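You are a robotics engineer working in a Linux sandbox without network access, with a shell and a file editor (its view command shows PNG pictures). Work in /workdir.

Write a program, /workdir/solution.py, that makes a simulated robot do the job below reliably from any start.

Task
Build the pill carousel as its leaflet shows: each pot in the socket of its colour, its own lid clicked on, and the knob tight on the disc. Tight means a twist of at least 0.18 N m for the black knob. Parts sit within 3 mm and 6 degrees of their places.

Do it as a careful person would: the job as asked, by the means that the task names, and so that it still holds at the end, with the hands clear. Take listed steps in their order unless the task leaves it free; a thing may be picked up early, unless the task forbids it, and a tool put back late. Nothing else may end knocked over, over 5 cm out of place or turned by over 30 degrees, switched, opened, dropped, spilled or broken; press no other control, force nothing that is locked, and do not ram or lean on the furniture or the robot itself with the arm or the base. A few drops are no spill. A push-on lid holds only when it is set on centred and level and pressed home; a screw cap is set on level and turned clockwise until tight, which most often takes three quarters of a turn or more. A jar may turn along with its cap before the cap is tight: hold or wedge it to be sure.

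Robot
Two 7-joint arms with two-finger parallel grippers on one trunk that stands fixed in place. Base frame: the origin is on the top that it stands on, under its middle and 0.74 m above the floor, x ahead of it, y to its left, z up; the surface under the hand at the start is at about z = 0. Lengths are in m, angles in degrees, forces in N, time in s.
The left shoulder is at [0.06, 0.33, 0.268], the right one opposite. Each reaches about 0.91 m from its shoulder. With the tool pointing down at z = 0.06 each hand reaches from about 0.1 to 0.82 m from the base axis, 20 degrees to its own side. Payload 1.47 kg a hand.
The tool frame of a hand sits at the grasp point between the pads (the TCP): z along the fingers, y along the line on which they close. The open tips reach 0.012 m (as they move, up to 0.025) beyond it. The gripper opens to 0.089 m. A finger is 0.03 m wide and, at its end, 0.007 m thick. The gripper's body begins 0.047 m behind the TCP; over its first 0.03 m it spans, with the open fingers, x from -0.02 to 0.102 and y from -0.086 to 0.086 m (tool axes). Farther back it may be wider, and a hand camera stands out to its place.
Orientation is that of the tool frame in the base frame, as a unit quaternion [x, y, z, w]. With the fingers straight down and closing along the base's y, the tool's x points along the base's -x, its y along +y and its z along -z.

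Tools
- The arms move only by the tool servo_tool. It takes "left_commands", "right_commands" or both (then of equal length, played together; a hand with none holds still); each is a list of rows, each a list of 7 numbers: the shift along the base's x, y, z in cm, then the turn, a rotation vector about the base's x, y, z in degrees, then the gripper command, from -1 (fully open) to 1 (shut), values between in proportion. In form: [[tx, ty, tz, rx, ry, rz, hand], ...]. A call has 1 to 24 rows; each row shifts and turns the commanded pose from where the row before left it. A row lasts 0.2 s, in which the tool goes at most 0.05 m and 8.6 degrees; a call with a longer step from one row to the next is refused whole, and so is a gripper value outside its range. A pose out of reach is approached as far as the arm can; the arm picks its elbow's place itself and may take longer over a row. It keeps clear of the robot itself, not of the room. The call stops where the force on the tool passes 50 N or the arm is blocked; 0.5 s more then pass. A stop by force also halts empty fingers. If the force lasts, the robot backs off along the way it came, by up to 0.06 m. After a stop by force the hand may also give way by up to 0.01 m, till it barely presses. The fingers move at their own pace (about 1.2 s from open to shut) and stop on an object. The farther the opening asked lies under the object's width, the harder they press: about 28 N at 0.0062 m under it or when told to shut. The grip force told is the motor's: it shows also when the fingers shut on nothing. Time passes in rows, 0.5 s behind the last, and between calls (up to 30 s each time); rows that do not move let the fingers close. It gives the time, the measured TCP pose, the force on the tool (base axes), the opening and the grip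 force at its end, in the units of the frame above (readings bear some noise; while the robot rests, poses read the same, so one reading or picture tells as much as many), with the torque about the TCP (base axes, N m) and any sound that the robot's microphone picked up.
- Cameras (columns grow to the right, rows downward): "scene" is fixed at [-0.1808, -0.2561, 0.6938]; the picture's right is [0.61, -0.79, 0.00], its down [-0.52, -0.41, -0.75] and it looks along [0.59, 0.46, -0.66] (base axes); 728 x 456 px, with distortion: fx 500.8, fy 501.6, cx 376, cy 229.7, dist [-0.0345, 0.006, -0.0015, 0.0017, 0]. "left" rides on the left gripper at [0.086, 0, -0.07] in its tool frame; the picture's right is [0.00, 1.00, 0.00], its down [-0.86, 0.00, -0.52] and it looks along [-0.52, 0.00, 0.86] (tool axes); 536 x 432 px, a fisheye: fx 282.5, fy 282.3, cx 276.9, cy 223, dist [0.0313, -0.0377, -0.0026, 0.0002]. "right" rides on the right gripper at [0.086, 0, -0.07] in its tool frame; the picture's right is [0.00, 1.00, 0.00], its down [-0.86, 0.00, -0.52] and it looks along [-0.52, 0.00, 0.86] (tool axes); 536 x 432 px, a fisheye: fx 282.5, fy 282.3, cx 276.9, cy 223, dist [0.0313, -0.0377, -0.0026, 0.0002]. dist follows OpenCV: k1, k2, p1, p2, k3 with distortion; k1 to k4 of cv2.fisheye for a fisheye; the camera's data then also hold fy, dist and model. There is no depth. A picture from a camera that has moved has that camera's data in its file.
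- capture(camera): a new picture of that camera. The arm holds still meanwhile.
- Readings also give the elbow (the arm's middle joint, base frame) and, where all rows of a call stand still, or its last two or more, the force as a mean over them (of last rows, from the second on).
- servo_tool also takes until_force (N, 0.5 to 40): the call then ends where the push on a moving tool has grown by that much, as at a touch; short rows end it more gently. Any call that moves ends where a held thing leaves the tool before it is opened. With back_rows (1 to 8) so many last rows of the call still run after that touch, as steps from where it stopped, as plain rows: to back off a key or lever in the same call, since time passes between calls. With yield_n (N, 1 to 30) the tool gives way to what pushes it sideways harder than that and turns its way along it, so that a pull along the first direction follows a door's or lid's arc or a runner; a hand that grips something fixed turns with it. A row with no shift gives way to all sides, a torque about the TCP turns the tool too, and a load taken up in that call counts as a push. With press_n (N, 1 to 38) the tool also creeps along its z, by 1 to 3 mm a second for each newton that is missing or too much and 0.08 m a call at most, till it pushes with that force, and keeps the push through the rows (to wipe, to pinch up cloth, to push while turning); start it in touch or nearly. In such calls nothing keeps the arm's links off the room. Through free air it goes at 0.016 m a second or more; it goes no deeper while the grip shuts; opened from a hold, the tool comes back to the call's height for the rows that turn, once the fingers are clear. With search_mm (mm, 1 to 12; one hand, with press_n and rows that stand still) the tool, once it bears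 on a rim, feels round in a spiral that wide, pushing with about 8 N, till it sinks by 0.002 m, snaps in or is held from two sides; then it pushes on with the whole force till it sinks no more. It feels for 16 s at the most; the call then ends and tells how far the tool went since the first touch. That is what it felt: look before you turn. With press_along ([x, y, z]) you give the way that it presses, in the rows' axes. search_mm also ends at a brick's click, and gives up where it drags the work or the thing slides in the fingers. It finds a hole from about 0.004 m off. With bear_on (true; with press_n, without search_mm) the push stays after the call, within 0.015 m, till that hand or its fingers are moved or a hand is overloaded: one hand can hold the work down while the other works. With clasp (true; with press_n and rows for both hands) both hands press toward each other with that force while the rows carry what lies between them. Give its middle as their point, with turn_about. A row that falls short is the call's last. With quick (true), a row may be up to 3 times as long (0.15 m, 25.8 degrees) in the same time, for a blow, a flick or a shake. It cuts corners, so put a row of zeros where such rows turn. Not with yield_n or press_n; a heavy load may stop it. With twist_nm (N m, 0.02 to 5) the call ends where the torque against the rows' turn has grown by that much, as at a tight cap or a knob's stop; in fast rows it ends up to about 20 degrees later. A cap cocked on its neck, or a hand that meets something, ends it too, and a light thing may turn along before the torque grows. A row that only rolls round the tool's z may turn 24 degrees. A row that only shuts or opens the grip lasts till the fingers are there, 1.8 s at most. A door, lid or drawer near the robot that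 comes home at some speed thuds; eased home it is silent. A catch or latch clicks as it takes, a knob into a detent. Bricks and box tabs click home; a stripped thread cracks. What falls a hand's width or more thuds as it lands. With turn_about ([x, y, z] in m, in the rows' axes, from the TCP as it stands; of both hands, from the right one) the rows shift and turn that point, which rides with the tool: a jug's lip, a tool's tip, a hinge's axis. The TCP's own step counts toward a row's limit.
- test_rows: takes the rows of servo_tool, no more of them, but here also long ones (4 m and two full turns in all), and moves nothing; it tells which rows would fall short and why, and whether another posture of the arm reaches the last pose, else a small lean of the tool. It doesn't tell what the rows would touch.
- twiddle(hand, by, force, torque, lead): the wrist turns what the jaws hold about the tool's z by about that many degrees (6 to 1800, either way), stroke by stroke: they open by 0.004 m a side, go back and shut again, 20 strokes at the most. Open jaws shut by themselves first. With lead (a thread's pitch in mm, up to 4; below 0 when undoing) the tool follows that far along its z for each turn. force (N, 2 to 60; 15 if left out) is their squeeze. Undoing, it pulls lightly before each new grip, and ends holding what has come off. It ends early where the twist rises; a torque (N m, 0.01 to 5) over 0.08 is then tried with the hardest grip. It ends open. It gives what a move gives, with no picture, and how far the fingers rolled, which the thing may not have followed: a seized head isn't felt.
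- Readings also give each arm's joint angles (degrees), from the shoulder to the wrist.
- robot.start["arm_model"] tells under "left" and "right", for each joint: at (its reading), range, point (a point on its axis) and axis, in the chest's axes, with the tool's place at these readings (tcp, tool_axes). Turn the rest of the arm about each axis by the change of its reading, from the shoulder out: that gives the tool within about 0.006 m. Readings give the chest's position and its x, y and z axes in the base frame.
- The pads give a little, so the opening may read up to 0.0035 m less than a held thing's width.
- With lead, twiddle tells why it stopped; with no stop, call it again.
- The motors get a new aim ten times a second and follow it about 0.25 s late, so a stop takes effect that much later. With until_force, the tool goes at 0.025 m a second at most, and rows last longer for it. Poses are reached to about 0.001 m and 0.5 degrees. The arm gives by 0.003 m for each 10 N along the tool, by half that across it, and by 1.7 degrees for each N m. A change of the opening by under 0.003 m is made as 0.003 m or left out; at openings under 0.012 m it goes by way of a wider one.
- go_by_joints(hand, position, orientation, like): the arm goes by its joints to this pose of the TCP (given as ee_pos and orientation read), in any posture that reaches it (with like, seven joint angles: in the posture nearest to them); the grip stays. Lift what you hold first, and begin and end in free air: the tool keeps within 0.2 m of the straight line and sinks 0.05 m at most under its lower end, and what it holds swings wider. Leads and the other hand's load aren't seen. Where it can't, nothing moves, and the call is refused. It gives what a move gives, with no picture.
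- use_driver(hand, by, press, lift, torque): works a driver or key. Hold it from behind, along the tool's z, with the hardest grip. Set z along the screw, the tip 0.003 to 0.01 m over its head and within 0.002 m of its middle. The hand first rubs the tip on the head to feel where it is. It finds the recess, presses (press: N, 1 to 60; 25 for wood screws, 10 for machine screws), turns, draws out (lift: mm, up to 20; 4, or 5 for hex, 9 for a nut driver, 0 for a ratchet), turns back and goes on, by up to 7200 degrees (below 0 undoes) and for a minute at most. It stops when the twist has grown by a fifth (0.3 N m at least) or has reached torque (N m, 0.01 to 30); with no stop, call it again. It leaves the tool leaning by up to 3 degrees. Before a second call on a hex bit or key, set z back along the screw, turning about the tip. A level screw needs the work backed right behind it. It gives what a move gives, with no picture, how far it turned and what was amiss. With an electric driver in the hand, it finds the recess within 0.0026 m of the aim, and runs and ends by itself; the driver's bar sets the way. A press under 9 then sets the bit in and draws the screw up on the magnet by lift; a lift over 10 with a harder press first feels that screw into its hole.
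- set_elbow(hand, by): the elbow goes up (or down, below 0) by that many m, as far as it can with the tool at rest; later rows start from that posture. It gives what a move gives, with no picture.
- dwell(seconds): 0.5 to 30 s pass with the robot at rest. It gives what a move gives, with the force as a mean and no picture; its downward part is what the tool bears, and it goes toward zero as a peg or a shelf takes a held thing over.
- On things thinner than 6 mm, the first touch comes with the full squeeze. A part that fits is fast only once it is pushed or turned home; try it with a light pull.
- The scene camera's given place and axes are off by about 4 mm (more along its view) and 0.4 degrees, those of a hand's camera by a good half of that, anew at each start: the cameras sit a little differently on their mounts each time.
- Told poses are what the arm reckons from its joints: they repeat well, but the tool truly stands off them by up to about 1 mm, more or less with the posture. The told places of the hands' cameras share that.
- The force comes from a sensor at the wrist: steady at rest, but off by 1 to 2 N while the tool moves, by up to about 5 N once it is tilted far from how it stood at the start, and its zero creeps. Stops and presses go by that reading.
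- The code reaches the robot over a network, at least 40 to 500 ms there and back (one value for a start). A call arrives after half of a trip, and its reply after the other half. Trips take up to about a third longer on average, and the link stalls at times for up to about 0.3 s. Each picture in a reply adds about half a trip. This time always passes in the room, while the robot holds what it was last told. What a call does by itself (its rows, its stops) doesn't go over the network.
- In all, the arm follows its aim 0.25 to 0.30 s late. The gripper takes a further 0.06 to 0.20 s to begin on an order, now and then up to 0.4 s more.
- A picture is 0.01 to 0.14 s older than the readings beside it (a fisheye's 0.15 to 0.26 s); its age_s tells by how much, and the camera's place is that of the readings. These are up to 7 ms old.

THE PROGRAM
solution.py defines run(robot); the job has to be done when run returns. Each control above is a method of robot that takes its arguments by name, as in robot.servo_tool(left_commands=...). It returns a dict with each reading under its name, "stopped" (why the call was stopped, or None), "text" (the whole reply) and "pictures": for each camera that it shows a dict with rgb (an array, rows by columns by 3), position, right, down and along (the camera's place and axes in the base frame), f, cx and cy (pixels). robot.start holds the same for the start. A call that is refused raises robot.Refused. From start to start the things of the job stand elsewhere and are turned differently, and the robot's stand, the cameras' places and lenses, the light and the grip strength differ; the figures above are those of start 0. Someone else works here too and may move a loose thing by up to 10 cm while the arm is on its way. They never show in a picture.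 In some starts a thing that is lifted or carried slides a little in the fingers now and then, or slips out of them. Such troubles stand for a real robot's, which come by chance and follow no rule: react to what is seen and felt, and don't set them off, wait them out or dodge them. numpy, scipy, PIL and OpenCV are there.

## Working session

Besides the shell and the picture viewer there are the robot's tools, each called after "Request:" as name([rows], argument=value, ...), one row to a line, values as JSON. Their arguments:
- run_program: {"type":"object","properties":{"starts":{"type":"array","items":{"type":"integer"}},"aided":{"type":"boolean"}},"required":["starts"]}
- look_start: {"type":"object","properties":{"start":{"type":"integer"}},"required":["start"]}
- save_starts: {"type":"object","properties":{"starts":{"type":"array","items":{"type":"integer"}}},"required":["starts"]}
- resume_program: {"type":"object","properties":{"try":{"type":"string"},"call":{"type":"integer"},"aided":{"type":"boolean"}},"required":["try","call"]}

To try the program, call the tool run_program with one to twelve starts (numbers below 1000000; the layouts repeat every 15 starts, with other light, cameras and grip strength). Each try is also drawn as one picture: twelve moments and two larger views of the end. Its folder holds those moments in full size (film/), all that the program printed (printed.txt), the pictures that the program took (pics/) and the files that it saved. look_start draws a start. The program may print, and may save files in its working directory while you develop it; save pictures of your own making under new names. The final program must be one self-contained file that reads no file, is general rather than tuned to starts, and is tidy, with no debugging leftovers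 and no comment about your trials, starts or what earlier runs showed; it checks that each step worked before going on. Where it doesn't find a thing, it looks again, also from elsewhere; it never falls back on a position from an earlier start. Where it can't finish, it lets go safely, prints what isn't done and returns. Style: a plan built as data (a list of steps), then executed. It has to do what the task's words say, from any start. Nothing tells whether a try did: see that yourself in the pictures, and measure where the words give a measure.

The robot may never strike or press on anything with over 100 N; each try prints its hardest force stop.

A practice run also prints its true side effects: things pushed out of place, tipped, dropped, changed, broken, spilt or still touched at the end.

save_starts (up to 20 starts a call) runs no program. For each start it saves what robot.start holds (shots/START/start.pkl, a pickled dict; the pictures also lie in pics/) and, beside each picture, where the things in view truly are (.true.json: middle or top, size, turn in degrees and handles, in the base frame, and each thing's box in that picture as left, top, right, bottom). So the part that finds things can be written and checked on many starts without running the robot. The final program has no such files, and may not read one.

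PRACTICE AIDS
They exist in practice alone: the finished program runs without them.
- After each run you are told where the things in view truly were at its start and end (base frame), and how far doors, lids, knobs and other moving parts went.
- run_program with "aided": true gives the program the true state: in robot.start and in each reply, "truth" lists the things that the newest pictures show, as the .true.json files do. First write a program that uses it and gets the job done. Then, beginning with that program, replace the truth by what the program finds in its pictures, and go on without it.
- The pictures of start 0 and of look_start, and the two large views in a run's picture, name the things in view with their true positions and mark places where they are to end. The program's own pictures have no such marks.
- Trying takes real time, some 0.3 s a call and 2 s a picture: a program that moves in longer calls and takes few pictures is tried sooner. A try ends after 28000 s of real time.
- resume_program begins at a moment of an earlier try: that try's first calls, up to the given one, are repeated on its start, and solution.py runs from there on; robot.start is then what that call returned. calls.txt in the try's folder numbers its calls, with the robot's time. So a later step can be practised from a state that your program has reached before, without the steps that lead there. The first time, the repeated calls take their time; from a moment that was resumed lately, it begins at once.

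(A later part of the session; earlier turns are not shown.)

```bash
cd /workdir && ls && wc -l src/*.py && cat mk.sh dev/ev.sh dev/lg.sh && ls runs | tail -30
```

```text
__pycache__
dev
mk.sh
pics
runs
shots
solution.py
src
src_v1
start0
v
  134 src/10_head.py
  236 src/15_things.py
  332 src/20_vision.py
  185 src/30_room.py
  183 src/40_arm.py
  637 src/50_skills.py
   85 src/60_plan.py
  103 src/90_dev.py
 1895 total
#!/bin/sh
cd /workdir; if [ "$1" = final ]; then cat src/[0-8]*.py > solution.py; else cat src/[0-8]*.py src/90_dev.py $1 > solution.py; fi; python3 -m py_compile solution.py && wc -l solution.py
#!/bin/bash
# ev.sh run [from to]: slips, studies and failures in brief
awk -v a=${2:-0} -v b=${3:-9999} '{n=substr($2,2)+0} n>=a&&n<=b' /workdir/runs/$1/log.txt | grep -E "< study|< grasp = False|#[0-9]+  ! |< measure .*None|> set_down" | sed -E "s/^ *[0-9.]+ //; s/ +/ /g; s/@None,\[[^]]*\]//; s/, ''\)/)/; s/, /,/g; s/Trouble\(.(stopped in row [0-9]+ .left hand.: )?//; s/the held thing left the tool.*/SLIP/; s/,View//; s/< //; s/> set_down /SD/; s/ middle//" | cut -c1-130 | paste -sd'|' | fold -w 4000
#!/bin/bash
# lg.sh run from to
awk -v a=$2 -v b=$3 '{n=substr($2,2)+0} n>=a&&n<=b' /workdir/runs/$1/log.txt | grep -vE "^ *[0-9.]+ #[0-9]+ +(! (aim|pick|approach)|> (lower|grasp|aim))" | sed -E "s/; the commanded pose.*//; s/the force on the tool changed by as much as was asked/TOUCH/; s/\(left hand\)//; s/ +/ /g; s/'until_force'/uf/; s/, /,/g; s/,View//; s/head pan,tilt: \[[^]]*\]( \|)?//; s/left hand out of reach,approached as far as the arm can/SHORT/; s/ list =//" | cut -c1-${4:-190}
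014_start5
014_start7
015_start0
015_start2
015_start4
015_start7
016_start0
016_start2
016_start4
016_start7
017_start12
017_start2
017_start3
017_start5
017_start6
018_start12
019_start12
020_start16
020_start17
020_start23
020_start24
020_start25
020_start26
020_start28
020_start29
021_start25
022_start31
022_start33
022_start38
022_start43
```

```bash
cd /workdir && cat src/10_head.py src/15_things.py
```

```text
"""Builds the pill carousel: pots into their sockets, lids clicked on, disc, knob.

The hand cameras find the parts and measure them, on the table and in the fingers,
by fitting their outlines.  The plan is a list of steps; each step checks its result
by touch, sound or sight and is tried again when that check fails.

Lengths are in m and angles in degrees.  A pose of a hand is the array
[x, y, z, heading, pitch]: heading is the compass direction of the hand's camera side,
and pitch raises that side by a turn about the line on which the fingers close.
"""
import contextlib
import itertools
from dataclasses import dataclass, field, replace
from functools import cached_property, lru_cache

import cv2
import numpy as np
from scipy import ndimage, optimize
from scipy.spatial.transform import Rotation

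# ---------------------------------------------------------------- the kit and the robot

HUES = {"red": 3, "orange": 24, "yellow": 47, "green": 114,
        "teal": 179, "blue": 223, "purple": 273}
COLOURS = list(HUES)  # clockwise round the carousel
KIT = [*itertools.product(("pot", "lid"), COLOURS), ("disc", "grey"), ("knob", "black")]


@dataclass(frozen=True)
class Shape:
    """A round part: its outline as circles (radius, height), how wide it is where it is
    gripped, and how high over its foot the fingertips then are."""
    outline: tuple
    height: float = 0.0
    grip_width: float = 0.0
    tip_height: float = 0.0

    @cached_property
    def radius(self):
        return max(r for r, _ in self.outline)

    @cached_property
    def points(self):
        circle = compass(np.arange(0.0, 360.0, 5.0))
        return np.vstack([np.c_[r * circle, np.full(len(circle), h)] for r, h in self.outline])


SHAPES = {
    "pot": Shape(((0.0175, 0.0), (0.0179, 0.0345), (0.0175, 0.036)), 0.036, 0.035, 0.0165),
    "lid": Shape(((0.0211, 0.0), (0.0211, 0.0105), (0.0208, 0.0115)), 0.0115, 0.042, 0.002),
    "disc": Shape(((0.0559, 0.0), (0.056, 0.0045)), 0.0045, 0.024, 0.006),
    "knob": Shape(((0.0156, 0.0), (0.0162, 0.002), (0.0162, 0.019), (0.0145, 0.021)),
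                  0.021, 0.0317, 0.003),
    "pot mouth": Shape(((0.015, 0.036),)),
    "lid mouth": Shape(((0.0183, 0.0),)),
    "knob mouth": Shape(((0.0045, 0.0),)),
    "ring": Shape(((0.02115, 0.0), (0.0214, 0.0125)), 0.0125),
    "plate": Shape(((0.1052, 0.012),), 0.012),
    "post": Shape(((0.009, 0.0), (0.009, 0.04), (0.004, 0.07)), 0.07, 0.018, 0.026),
}
PLATE_RADIUS, PLATE_TOP = 0.106, 0.012
SOCKET_CIRCLE = 0.066
RING_TOP, POT_TOP, LID_TOP, STUD_TOP = 0.024, 0.048, 0.052, 0.082
# Height of a part's foot where it first meets its place, and where it rests when set on.
ENTRY = {"pot": RING_TOP, "lid": POT_TOP, "disc": STUD_TOP, "knob": STUD_TOP}
REST = {"pot": PLATE_TOP, "lid": 0.0403, "disc": 0.0523, "knob": 0.0772}
KNOB_HOME = 0.0695
THREAD_PITCH_MM = 1.25
TIGHT = 0.25  # N m; the task asks for at least 0.18

SHOULDERS = {"left": np.array([0.06, 0.33]), "right": np.array([0.06, -0.33])}
# The robot's own columns, flanges, plugs and camera pole as upright posts: x, y, radius, top.
FIXTURES = [post for x, y in SHOULDERS.values() for post in
            ((x, y, 0.048, 0.31), (x, y, 0.063, 0.014), (x - 0.07, y, 0.03, 0.06))] + [
    (0.0, 0.0, 0.05, 0.1), (0.042, 0.0, 0.036, 0.1), (-0.03, 0.0, 0.04, 1.0), (-0.09, 0.0, 0.04, 1.0)]
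WORK_MIDDLE, WORK_RADIUS = np.array([0.25, 0.26]), 0.58  # the parts lie within this circle
CORNER = WORK_MIDDLE - WORK_RADIUS
CELL = 0.01  # of the map of the other things on the table
SMALL, TALLEST = 0.065, 0.28  # the heights that such a thing is taken to have at least and at most
OPEN = 0.089
NEAR, FAR = 0.2, 0.7  # easy reach from the shoulder with the fingers straight down
WRISTS = np.arange(-150.0, 151.0, 15.0)  # headings, counted from straight out from the shoulder
EASY_LEAN = 15.0  # fingers that point farther away from the shoulder make the elbow swing out
PITCHES = np.arange(-30.0, 61.0)
UP = np.array([0.0, 0.0, 1.0])


class Trouble(Exception):
    """A step did not go as meant."""


class NoView(Trouble):
    """The camera cannot be brought to look at a place."""


def wrap(angle):
    return (angle + 180.0) % 360.0 - 180.0


def compass(angle):
    angle = np.radians(angle)
    return np.stack([np.cos(angle), np.sin(angle)], axis=-1)


def bearing(vector):
    return float(np.degrees(np.arctan2(vector[1], vector[0])))


def length(vector):
    return np.linalg.norm(vector, axis=-1)


def unit(vector):
    return vector / np.maximum(length(vector), 1e-12)[..., None]


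def lean_to(axis):
    """The rotation vector that takes the upright to this axis."""
    return unit(np.cross(UP, axis) + [1e-9, 0.0, 0.0]) * np.arctan2(length(axis[:2]), axis[2])


def attitude(pose):
    """The tool's axes at a pose, or at each of many."""
    return Rotation.from_euler("ZXY", np.insert(pose[..., 3:], 1, 180.0, axis=-1), degrees=True)


def outward_lean(wrist, pitch):
    """By about what angle the fingers point away from the shoulder."""
    return pitch * np.cos(np.radians(wrist))


def shifted(pose, shift):
    return np.r_[pose[:3] + shift, pose[3:]]



# ---------------------------------------------------------------- the shapes of things

@dataclass(eq=False)
class Part:
    """A round thing.  foot is the middle of its underside, or None while it is not found;
    lean is the rotation vector that takes it from upright to how it lies."""
    kind: str
    colour: str
    foot: np.ndarray = None
    lean: np.ndarray = field(default_factory=lambda: np.zeros(3))

    def __str__(self):
        return f"{self.colour} {self.kind}"

    @property
    def shape(self):
        return SHAPES[self.kind]

    @property
    def axes(self):
        return cv2.Rodrigues(self.lean)[0]

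    @property
    def middle(self):
        return self.foot + self.axes[:, 2] * self.shape.height / 2

    @property
    def tilt(self):
        return float(np.degrees(np.arccos(np.clip(self.axes[2, 2], -1.0, 1.0))))

    @property
    def lying(self):
        return self.kind != "disc" and abs(self.tilt - 90.0) < 35.0

    @property
    def mouth(self):
        """The inner edge of its open end."""
        return replace(self, kind=f"{self.kind} mouth", colour="shade")

    def points(self):
        return self.foot + self.shape.points @ self.axes.T

    def features(self):
        return [self, self.mouth] if self.kind == "pot" else [self]

    def posed(self, middle, lean):
        axis = cv2.Rodrigues(lean)[0][:, 2]
        return replace(self, foot=middle - axis * self.shape.height / 2, lean=lean)

    def moved(self, change):
        """A copy, shifted by change[:3] and turned by the rotation vector change[3:]."""
        turn = Rotation.from_rotvec(change[3:6]) * Rotation.from_rotvec(self.lean)
        return self.posed(self.middle + change[:3], turn.as_rotvec())

    def meets(self, starts, ends):
        """At what share of their way these straight lines enter it; 1 where they do not."""
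        axes = self.axes
        (x, y, z), (dx, dy, dz) = ((starts - self.foot) @ axes).T, ((ends - starts) @ axes).T
        flat = dx * dx + dy * dy + 1e-12
        nearest = -(x * dx + y * dy) / flat
        half = np.sqrt(np.maximum(
            nearest ** 2 - (x * x + y * y - (self.shape.radius + 0.0007) ** 2) / flat, 0.0))
        bottom, top = -z / (dz + 1e-12), (self.shape.height - z) / (dz + 1e-12)
        enter = np.maximum(np.minimum(bottom, top), np.maximum(nearest - half, 0.0))
        leave = np.minimum(np.maximum(bottom, top), np.minimum(nearest + half, 1.0))
        return np.where(leave > enter, enter, 1.0)


@dataclass(frozen=True, eq=False)
class Base:
    """The carousel's base: the middle of its underside and the direction of the red socket."""
    foot: np.ndarray
    turn: float

    def direction(self, colour):
        return self.turn - COLOURS.index(colour) * 360.0 / len(COLOURS)

    def socket(self, colour):
        return self.foot + np.r_[SOCKET_CIRCLE * compass(self.direction(colour)), PLATE_TOP]

    def rings(self):
        return [Part("ring", colour, self.socket(colour)) for colour in COLOURS]

    @property
    def plate(self):
        return Part("plate", "white", self.foot)

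    @property
    def post(self):
        return Part("post", "white", self.foot + PLATE_TOP * UP)

    def features(self):
        return [*self.rings(), self.plate]

    def moved(self, change):
        return Base(self.foot + change[:3], self.turn + np.degrees(change[3]))


def finger_reach(opening):
    """How far the fingertips stand beyond the TCP; they swing on links as they open."""
    return np.sqrt(0.055 ** 2 - (opening / 2 - 0.009) ** 2) - 0.0295


@lru_cache(maxsize=None)
def hand_blocks(opening_mm):
    """The hand as blocks, each a cloud of points along its edges, in the tool's axes."""
    half, tip = opening_mm / 2000.0, finger_reach(opening_mm / 1000.0)
    finger = [(tip, half, half + 0.007), (tip - 0.017, half, half + 0.007),
              (tip - 0.018, half, half + 0.012), (tip - 0.037, half, half + 0.013),
              (tip - 0.062, half + 0.003, half + 0.034), (-0.085, 0.015, 0.056 + 0.6 * half)]
    pairs = [[(z, -0.016, 0.016, side * inner, side * outer) for z, inner, outer in ends]
             for side in (-1, 1) for ends in zip(finger, finger[1:])]
    pairs += [[(-0.075, -0.0375, 0.0375, -0.05, 0.05), (-0.15, -0.0375, 0.0375, -0.05, 0.05)],
              [(-0.06, 0.07, 0.118, -0.02, 0.02), (-0.1, 0.04, 0.118, -0.02, 0.02)]]
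    blocks = []
    for ends in pairs:
        corners = np.array([[(x0, y0, z), (x1, y0, z), (x1, y1, z), (x0, y1, z)]
                            for z, x0, x1, y0, y1 in ends])
        rims = np.linspace(corners, np.roll(corners, 1, axis=1), 4, endpoint=False)
        levels = 2 + int(abs(ends[0][0] - ends[1][0]) / 0.012)
        blocks.append(np.linspace(rims[:, 0], rims[:, 1], levels).reshape(-1, 3))
    wrist = Shape(tuple((0.046, z) for z in np.arange(-0.15, -0.29, -0.025)), 0.0)
    return blocks + [wrist.points[::5]]


@dataclass(frozen=True, eq=False)
class Hold:
    """How a part lies in the fingers: its foot and its axis, in the tool's axes."""
    part: Part
    foot: np.ndarray
    axis: np.ndarray

    @classmethod
    def taking(cls, part, pose):
        """The hold that comes about when the fingers shut on a part and square it."""
        back = attitude(pose).inv()
        axis = back.apply(part.axes[:, 2])
        axis = unit(axis * ([0, 1, 0] if abs(axis[1]) > 0.7 else [1, 0, 1]))
        middle = back.apply(part.middle - pose[:3]) * [1, 0, 1]
        return cls(part, middle - axis * part.shape.height / 2, axis)

    def at(self, tool):
        return replace(self.part, foot=tool[0] + tool[1].apply(self.foot),
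                       lean=lean_to(tool[1].apply(self.axis)))

    def points(self):
        return replace(self.part, foot=self.foot, lean=lean_to(self.axis)).points()[::4]

    @property
    def width(self):
        return self.part.shape.height if abs(self.axis[1]) > 0.7 else self.part.shape.grip_width

    @property
    def pitch(self):
        """The hand's pitch at which the part is upright."""
        return bearing([-self.axis[2], self.axis[0]])

    def tilt(self, pitch):
        upright = compass(pitch) @ [-self.axis[2], self.axis[0]]
        return np.degrees(np.arccos(np.clip(upright, -1.0, 1.0)))

    @property
    def square(self):
        """Whether the part can be fitted from this hold."""
        return self.tilt(0.0) < 8.0 and abs(self.foot[0]) < 0.009

    def awkwardness(self, pitches):
        """How ill each pitch suits setting the part down: best is that it comes to stand,
        next that it comes to lie on its side."""
        tilts = self.tilt(pitches)
        return abs(pitches) / 30.0 + np.where(tilts < 33.0, tilts / 5.0,
                                              10.0 + np.minimum(abs(tilts - 92.0) / 3.0, 20.0))

    def pose(self, foot, heading):
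        """The hand's pose at which the part stands upright on that spot."""
        pose = np.r_[foot, heading, self.pitch]
        return shifted(pose, -attitude(pose).apply(self.foot))

    def landing(self, spot, heading, pitch):
        """The hand's pose at which the part, or else a fingertip, meets the table at a spot."""
        pose = np.r_[0.0, 0.0, 0.0, heading, pitch]
        middle = self.at((pose[:3], attitude(pose))).middle
        return shifted(pose, spot - [*middle[:2], hand_points(pose, self.width, self)[:, 2].min()])


def hand_points(poses, opening, hold=None):
    """The points of a hand, its load and the wrist joint that may hang under a slanting hand,
    at each of an array of poses."""
    body = np.vstack(hand_blocks(round(opening * 1000)) + ([hold.points()] if hold else []))
    flat = poses.reshape(-1, 5)
    axes = attitude(flat).as_matrix()
    joint = -0.27 * axes[:, None, :, 2] - abs(axes[:, 2:, :1]) * np.c_[
        0.04 * compass(np.arange(0.0, 360.0, 45.0)), np.full(8, 0.12)]
    points = flat[:, None, :3] + np.hstack([body @ axes.transpose(0, 2, 1), joint])
    return points.reshape(*poses.shape[:-1], -1, 3)


def grasp_pose(part, heading, pitch, shallow=False, aside=0.0):
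    """The hand's pose for a grip; slanting fingers take a low part with their lower corners."""
    shape, axis = part.shape, part.axes[:, 2]
    turn = attitude(np.r_[part.foot, heading, pitch])
    up = UP if part.lying else axis * np.sign(axis[2])
    slant = turn.apply([1.0, 0.0, 0.0]) @ up
    if part.lying:
        lowest = -0.005 if shallow else -0.012
        spare = -0.004 - lowest
    else:
        tips = shape.tip_height if abs(slant) < 0.1 else min(shape.tip_height, 0.006)
        tips += shallow * 0.25 * shape.height
        lowest, spare = tips - shape.height / 2, 0.25 * max(shape.height - tips, 0.01)
    corner = min(0.015, spare / max(abs(slant), 1e-6))
    across = aside if abs(slant) < 0.1 else np.sign(slant) * (corner - 0.015)
    tip = [across, 0.0, finger_reach(shape.grip_width)]
    return np.r_[part.middle + (lowest + corner * abs(slant)) * up - turn.apply(tip), heading, pitch]


def grasp_poses(part, swing, cramped):
    """All the poses in which to grip a part, with the fingers closing level across or along it."""
    axis, wrists = part.axes[:, 2], WRISTS
    if length(axis[:2]) > 0.15:
        turns = np.arange(0.0, 360.0, 90.0 if part.lying else 180.0)[:, None]
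        wrists = wrap(bearing(axis) - swing + turns + np.array([-7, 0, 7]) / length(axis[:2]))
    manners = list(itertools.product((False, True), (0.0, -0.007, 0.007))) if cramped else [()]
    poses = []
    for heading in swing + wrists[abs(wrists) < 155.0]:
        own = np.clip(bearing([axis[2], -axis[:2] @ compass(heading)]), *PITCHES[[0, -1]]).round()
        poses += [grasp_pose(part, heading, pitch, *manner)
                  for pitch in sorted({own, 0, -15, -23, -30, 15, 30, 45, 60}) for manner in manners]
    return np.unique(poses, axis=0)


def backed(pose, by):
    """A pose drawn back along the fingers."""
    return shifted(pose, attitude(pose).apply([0.0, 0.0, -by]))
```

```bash
cd /workdir && cat src/20_vision.py
```

```text
# ---------------------------------------------------------------- seeing

class View:
    """A picture of a hand camera, with the place from which it was taken."""

    def __init__(self, picture, mount, tool, opening):
        self.told = (np.array(picture["position"], float),
                     np.array([picture[key] for key in ("right", "down", "along")], float).T)
        self.focal = np.array([picture["f"], picture["fy"]])
        self.centre = np.array([picture["cx"], picture["cy"]])
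        angles = np.linspace(0.0, 1.25, 500)
        bent = angles * np.polyval([*picture["dist"][::-1], 1.0], angles ** 2)
        self.lens = np.r_[angles, np.pi], np.r_[bent, bent[-1] + 1.5]
        self.remount(mount)
        rgb = cv2.GaussianBlur(np.asarray(picture["rgb"], np.float32), (0, 0), 0.7)
        self.pixels = np.dstack(np.meshgrid(np.arange(rgb.shape[1]), np.arange(rgb.shape[0])))

        self.clear = (length((self.pixels - self.centre) / self.focal) < 1.06).astype(np.uint8)
        self.clear[:3] = self.clear[-26:] = self.clear[:, :3] = self.clear[:, -3:] = 0
        for block in hand_blocks(round(opening * 1000))[:-3]:
            corners = self.project(tool[0] + tool[1].apply(block)).round().astype(np.int32)
            cv2.fillConvexPoly(self.clear, cv2.convexHull(corners), 0)

        # The table is grey, and most of what is seen of the work space is table.
        ground = self.on_plane(self.pixels[::4, ::4], 0.0)[..., :2]
        table = (self.clear[::4, ::4] > 0) & (length(ground - WORK_MIDDLE) < 0.4)
        self.rgb = rgb / np.maximum(np.median(rgb[::4, ::4][table | (table.sum() < 500)], 0), 8)
        hue, saturation, value = cv2.split(cv2.cvtColor(self.rgb, cv2.COLOR_RGB2HSV))
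        self.hue, self.saturation = hue, saturation * value / (value + 0.08)
        self.light = np.log(self.rgb.mean(2) + 0.1)

    def remount(self, mount):
        """Corrects the camera's told place by a shift and a turn in its own axes."""
        place, axes = self.told
        self.place = place + axes @ mount[:3]
        self.axes = axes @ cv2.Rodrigues(np.array(mount[3:6]))[0]

    def project(self, points):
        local = (points - self.place) @ self.axes
        bent = np.interp(np.arctan2(length(local[..., :2]), local[..., 2]), *self.lens)
        return self.centre + self.focal * unit(local[..., :2]) * bent[..., None]

    def on_plane(self, pixels, z):
        flat = (pixels - self.centre) / self.focal
        angle = np.interp(length(flat), *self.lens[::-1])[..., None]
        ray = np.concatenate([unit(flat) * np.sin(angle), np.cos(angle)], -1) @ self.axes.T
        return self.place + ray * ((z - self.place[2]) / np.minimum(ray[..., 2:], -1e-3))

    def tint(self, colour):
        """How much each pixel looks like that colour."""
        if colour in HUES:
            width = 11.0 if HUES[colour] < 60 else 19.0
            return self.saturation * np.clip(1.5 - abs(wrap(self.hue - HUES[colour])) / width, 0, 1)
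        greyness = 0.0 if colour == "shade" else -self.saturation
        return (0.5 if colour == "white" else -0.5) * self.light + greyness

    def silhouette(self, part):
        return cv2.convexHull(self.project(part.points()).astype(np.float32))

    def cover(self, parts, margin):
        """Mask of the pixels that these parts take up, widened by a margin."""
        mask = np.zeros_like(self.clear)
        for part in parts:
            cv2.fillConvexPoly(mask, self.silhouette(part).round().astype(np.int32), 1)
        return cv2.dilate(mask, np.ones((2 * margin + 1,) * 2))

    def edges(self, part, others, window):
        """Points on a part's outline, and across each the nearest edge of the right sense.

        Gives the points (as weights on the part's own), the outline's normals, the edges'
        pixels and whether an edge was found at all."""
        points = part.points()
        pixels = self.project(points)
        loop = cv2.convexHull(pixels.astype(np.float32), returnPoints=False)[:, 0]
        first, second = loop, np.roll(loop, -1)
        along = np.r_[0.0, np.cumsum(length(pixels[second] - pixels[first]))]
        count = int(np.clip(along[-1] / 3.0, 16, 120))
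        marks = np.interp(np.arange(count) * along[-1] / count, along, np.arange(len(along)))
        first, second, share = first[marks.astype(int)], second[marks.astype(int)], marks % 1.0
        blend = np.zeros((count, len(points)))
        blend[np.arange(count), first], blend[np.arange(count), second] = 1.0 - share, share
        points, normals = blend @ points, unit(pixels[second] - pixels[first]) @ [[0, -1], [1, 0]]
        pixels = self.project(points)

        margin = 0.0 if part.colour in HUES else 3.0
        seen = (sample(self.clear, pixels + normals * (2 * margin - 3.0)) > 0) & (
            sample(self.clear, pixels - normals * 4.0) > 0)
        for other in others:
            beyond = 1.0 if other.colour == part.colour else -0.01  # like on like shows no edge
            seen &= other.meets(self.place, points + beyond * (points - self.place)) == 1.0
        blend, pixels, normals = blend[seen], pixels[seen], normals[seen]

        steps = np.arange(-window - 1.5, window + 1.51, 0.25)
        lines = pixels[:, None] + steps[:, None] * normals[:, None]
        tint, rgb = sample(self.tint(part.colour), lines), sample(self.rgb, lines, cv2.INTER_CUBIC)
        steps, slope = steps[6:-6], length(rgb[:, 7:-3] - rgb[:, 3:-7])
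        peak = (slope[:, 1:-1] >= slope[:, :-2]) & (slope[:, 1:-1] >= slope[:, 2:])
        worth = (peak * np.sqrt(slope[:, 1:-1]) * np.clip(tint[:, :-12] - tint[:, 12:], 0.0, 0.25))
        best = (worth * np.exp(-0.5 * (steps / window) ** 2)).argmax(1)
        found = worth[np.arange(len(best)), best] > 0.005
        return blend, normals, pixels + normals * steps[best, None], found


def sample(image, pixels, manner=cv2.INTER_LINEAR):
    """An image's values at any array of pixels; zero outside it."""
    flat = np.asarray(pixels, np.float32).reshape(-1, 2)
    grid = np.resize(flat, (len(flat) // 256 + 1, 256, 2))
    values = cv2.remap(image, grid, None, manner).reshape(-1, *image.shape[2:])
    return values[:len(flat)].reshape(*np.shape(pixels)[:-1], *image.shape[2:])


def fit(views, model, spread, others=(), windows=(7, 4, 2.5, 2), mount=None):
    """Fits the outlines of the parts model(change) to the edges in the views.

    spread tells how far each number of the change may be expected to go.  With a mount,
    its last six correct that.  Gives the change and the share of the outlines on an edge."""
    spread = np.array(spread, float)

    def pose(scaled):
        for view in views if mount is not None else ():
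            view.remount(mount + (scaled * spread)[-6:])
        return [feature for part in model(scaled * spread) for feature in part.features()]

    def misses(scaled):
        points = [part.points() for part in pose(scaled)]
        return np.concatenate([((view.project(blend @ points[index]) - edges) * normals).sum(1)
                               for view, index, blend, normals, edges, _ in matches])

    scaled, nudges = np.zeros(len(spread)), 1e-3 * np.eye(len(spread))
    for window in windows:
        parts = pose(scaled)
        matches = [(view, index, *view.edges(part, [*others, *set(parts) - {part}], window))
                   for view in views for index, part in enumerate(parts)]
        found, miss = np.concatenate([match[-1] for match in matches]), misses(scaled)
        slopes = np.array([misses(scaled + nudge) - miss if size else 0.0 * miss
                           for nudge, size in zip(nudges, spread)]) * 1e3
        for slack in np.geomspace(window, max(0.12 * window, 0.45), 8):
            weighed = slopes * found / (1.0 + (miss / slack) ** 2)
            step = -np.linalg.solve(weighed @ slopes.T + np.eye(len(spread)),
                                    weighed @ miss + scaled)
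            scaled, miss = scaled + step, miss + step @ slopes
    pose(scaled)
    return scaled * spread, (found & (abs(miss) < 1.0)).sum() / max(len(miss), 16)


def blobs(view, colour, known):
    """Convex outlines of the patches of a colour that these known things do not account for."""
    tint = view.tint(colour) * view.clear * (1 - view.cover(
        [thing for thing in known if thing.colour == colour], 2))
    for level in (0.13, 0.22, 0.33, 0.45):
        mask = cv2.morphologyEx((tint > level).astype(np.uint8), cv2.MORPH_CLOSE, np.ones((3, 3)))
        for contour in cv2.findContours(mask, cv2.RETR_LIST, cv2.CHAIN_APPROX_SIMPLE)[0]:
            hull = cv2.convexHull(contour).astype(np.float32)
            area = -cv2.contourArea(contour, oriented=True)  # below zero for a hole
            if max(120, 0.6 * cv2.contourArea(hull)) < area < 30000:
                yield hull


def centroid(outline):
    moments = cv2.moments(outline)
    return np.array([moments["m10"], moments["m01"]]) / max(moments["m00"], 1e-6)


def match(view, blob, part):
    """Slides a part, at its height, under a patch; gives it and how well the two overlap."""
    for step in range(2):
        height = part.middle[2]
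        start = view.on_plane(centroid(view.silhouette(part)), height) if step else part.middle
        part = replace(part, foot=part.foot + view.on_plane(centroid(blob), height) - start)
        if length(part.foot[:2] - WORK_MIDDLE) > WORK_RADIUS:
            return part, 0.0
    outline = view.silhouette(part)
    shared = cv2.intersectConvexConvex(blob, outline)[0]
    return part, shared / (cv2.contourArea(blob) + cv2.contourArea(outline) - shared)


def ground_grid(cell, z=0.0):
    steps = np.arange(-WORK_RADIUS, WORK_RADIUS, cell)
    x, y = np.meshgrid(steps + WORK_MIDDLE[0], steps + WORK_MIDDLE[1])
    return np.dstack([x, y, np.full_like(x, z)])


def rounds(view, part, cell=0.002):
    """Places where a circle of a flat part's size stands out from the table by its shade."""
    grid = ground_grid(cell, part.foot[2] + part.shape.height)
    pixels = view.project(grid)
    light = cv2.GaussianBlur(sample(view.light, pixels), (0, 0), 1.0)
    slope = np.dstack(np.gradient(-light if part.colour == "white" else light)[::-1])
    slope *= (cv2.erode(sample(view.clear, pixels), np.ones((7, 7)))
              / (length(slope) + 0.012))[..., None]
    steps = np.arange(-56, 57) * cell
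    spokes = np.dstack(np.meshgrid(steps, steps))
    rim = np.exp(-0.5 * ((length(spokes) - part.shape.radius) / (0.5 * cell)) ** 2)
    votes = sum(cv2.filter2D(slope[..., i], -1, unit(spokes)[..., i] * rim / rim.sum())
                for i in range(2))
    peaks = (votes > max(0.2, 0.6 * votes.max())) & (votes == cv2.dilate(votes, np.ones((15, 15))))
    return [(replace(part, foot=np.r_[place[:2], part.foot[2]]), min(0.65 + 0.45 * vote, 0.99))
            for place, vote in zip(grid[peaks], votes[peaks])]


def sightings(views, postures, known=(), least_overlap=0.65):
    """Where a part may be, in one of these postures: the likeliest first, each with a worth
    that is about a half for each view that shows it plainly."""
    if postures[0].kind in ("disc", "plate"):
        seen = [rounds(view, postures[0]) for view in views]
    else:
        seen = [[match(view, blob, posture) for blob in blobs(view, postures[0].colour, known)
                 for posture in postures] for view in views]
    seen = [[(part, overlap ** 16) for part, overlap in found if overlap > least_overlap]
            for found in seen]
    ranked = []
    for part, own in itertools.chain(*seen):
        votes = [max([vote for other, vote in found if other.lean is part.lean
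                      and length(other.foot - part.foot) < 0.01], default=0.0) for found in seen]
        ranked.append((part, 0.8 * sum(votes) + 0.2 * own))
    kept = []
    for part, worth in sorted(ranked, key=lambda pair: -pair[1]):
        if all(length(other.middle - part.middle) > 0.015 for other, _ in kept):
            kept.append((part, worth))
    return kept


def posture(views, part, near, known):
    """How a part lies, in whatever way, close to a place: so that it covers the most of its
    colour in front of the known things.  Gives it and the share of its outline on an edge."""
    steps = np.linspace(-1.0, 1.0, 56) * (0.035 + 1.5 * part.shape.radius)
    window = near + np.stack(np.meshgrid(steps, steps, 0.0), axis=-1).reshape(-1, 3)
    unlike = np.array([True] + [thing.colour != part.colour for thing in known])
    rays = []
    for view in views:
        pixels = view.project(window)
        ground = view.on_plane(pixels, 0.0)
        ways = np.array([np.ones(len(window)), *(thing.meets(view.place, ground) for thing in known)])
        telling = sample(view.clear, pixels) * unlike[ways.argmin(0)]
        tint = np.clip(sample(view.tint(part.colour), pixels), 0.0, 0.35) * telling
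        around = cv2.GaussianBlur(tint.reshape(56, 56), (0, 0), 9.0).ravel()
        rays.append((np.tile(view.place, (len(window), 1)),
                     view.place + ways.min(0)[:, None] * (ground - view.place),
                     (tint - 0.8 * around - 0.04) * telling))
    starts, ends, worths = map(np.concatenate, zip(*rays))

    def misfit(guess):
        posed = part.posed(guess[:3], np.r_[guess[3:], 0.0])
        sunk = max(-0.001 - posed.points()[:, 2].min(), 0.0)
        return 1e4 * sunk - worths @ (posed.meets(starts, ends) < 1.0)

    bounds = [*(near[:2, None] + [-0.035, 0.035]), (0.002, 0.09), (-1.6, 1.6), (-1.6, 1.6)]
    best = optimize.differential_evolution(misfit, bounds, strategy="currenttobest1bin",
                                           maxiter=70, tol=0.002, seed=0, polish=False).x
    fits = []
    for body in (part.posed(best[:3], np.r_[best[3:], 0.0]), part.posed(near, np.zeros(3))):
        body = body.moved(fit(views, lambda c: [body.moved(c)], [0.004] * 3 + [0] * 3, known, (7, 4))[0])
        ends_up = [body.posed(body.middle, lean_to(sign * body.axes[:, 2])) for sign in (1, -1)]
        body = max(ends_up, key=lambda way: likelihood(views, way, known))
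        change, share = fit(views, lambda c: [body.moved(c)], [0.002] * 3 + [0.1] * 3, known, (4, 3, 2))
        fits.append((body.moved(change), share))
    return max(fits, key=lambda pair: pair[1])


def likelihood(views, part, known):
    """How much speaks for a part's lying this way round and not the other."""
    if part.kind == "disc":
        return -part.tilt
    mouth = part.mouth
    centre = mouth.points().mean(0)
    facing = max(unit(view.place - centre) @ unit(centre - part.middle) for view in views)
    _, share = fit(views, lambda c: [mouth.moved(c)], [0.001] * 3 + [0.03] * 3, [part, *known], (3, 2))
    return (share - 0.55) * max(facing, 0.0)


def find_base(views):
    """The white plate that has the sockets' colours on it, turned to suit them; or None."""
    turns, best, most = np.arange(0.0, 360.0, 2.0), None, 0.5
    for plate, _ in sightings(views, [Part("plate", "white", np.zeros(3))])[:4]:
        votes = np.zeros(len(turns))
        for colour in COLOURS:
            sockets = np.array([Base(plate.foot, turn).socket(colour) for turn in turns])
            rings = sockets[:, None] + SHAPES["ring"].points[::4] * [0.93, 0.93, 1.0]
            votes += np.max([sample(view.tint(colour), view.project(rings)).mean(1)
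                             for view in views], axis=0)
        if votes.max() > most:
            best, most = Base(plate.foot, turns[votes.argmax()]), votes.max()
    return best


def bare_table(view, parts):
    """Mask of the even, grey surface round these parts, and of the parts themselves."""
    light = cv2.GaussianBlur(view.light, (0, 0), 1.0)
    rough = (length(np.dstack(np.gradient(light))) > 0.016) | (view.light < -0.8) | (
        cv2.blur(view.saturation, (5, 5)) > 0.13)
    even = 1 - cv2.dilate(cv2.medianBlur(rough.astype(np.uint8), 3), np.ones((3, 3)))
    known = view.cover(parts, 8)
    even = cv2.morphologyEx(even * view.clear * (1 - known), cv2.MORPH_OPEN, np.ones((7, 7)))
    count, labels = cv2.connectedComponents(even)
    beside = np.bincount(labels[cv2.dilate(known, np.ones((15, 15))) * even > 0], minlength=count)
    return ((beside > 0.2 * beside.max())[labels] | known) * view.clear


def skyline(views):
    """For each pixel of the first view, how high at most the thing stands that it shows:
    the height at which its fine detail agrees with that in the views taken close by."""
    def pooled(image):
        return cv2.GaussianBlur(image, (0, 0), 2.0) + 0.5 * cv2.GaussianBlur(image, (0, 0), 7.0)

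    details = [cv2.GaussianBlur(view.light, (0, 0), 1.0) - cv2.GaussianBlur(view.light, (0, 0), 3.0)
               for view in views]
    details = [detail / (abs(detail) + 0.03) for detail in details]
    first, levels, misses = views[0], np.arange(0.0, TALLEST, 0.005), []
    for z in levels:
        points, miss, count = first.on_plane(first.pixels[::2, ::2], z), 0.015, 0.015
        for view, detail in zip(views[1:], details[1:]):
            pixels = view.project(points)
            shown = sample(view.clear, pixels) * first.clear[::2, ::2]
            miss = miss + shown * abs(sample(detail, pixels) - details[0][::2, ::2])
            count = count + shown
        misses.append(pooled(miss) / pooled(count))
    sure = np.min(misses, 0) < 0.8 * np.median(misses, 0)
    heights = np.where(sure, levels[np.argmin(misses, 0)], 0.0).astype(np.float32)
    heights = cv2.dilate(cv2.medianBlur(heights, 5), np.ones((5, 5)))
    heights[~ndimage.binary_closing(sure, iterations=3)] = TALLEST
    return cv2.resize(heights, first.light.shape[::-1])


def seen_through(view, parts, heights=TALLEST):
    """Which cells of the space over the table a view shows to hold nothing but these parts."""
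    heights = np.where(view.clear, np.maximum(heights + 0.006, SMALL), TALLEST)
    heights = np.where(bare_table(view, parts), -CELL, heights).astype(np.float32)
    grid = ground_grid(CELL)
    return np.dstack([sample(TALLEST - heights, view.project(grid + z * UP)) > TALLEST - z
                      for z in np.arange(0.0, TALLEST - CELL / 2, CELL)])
```

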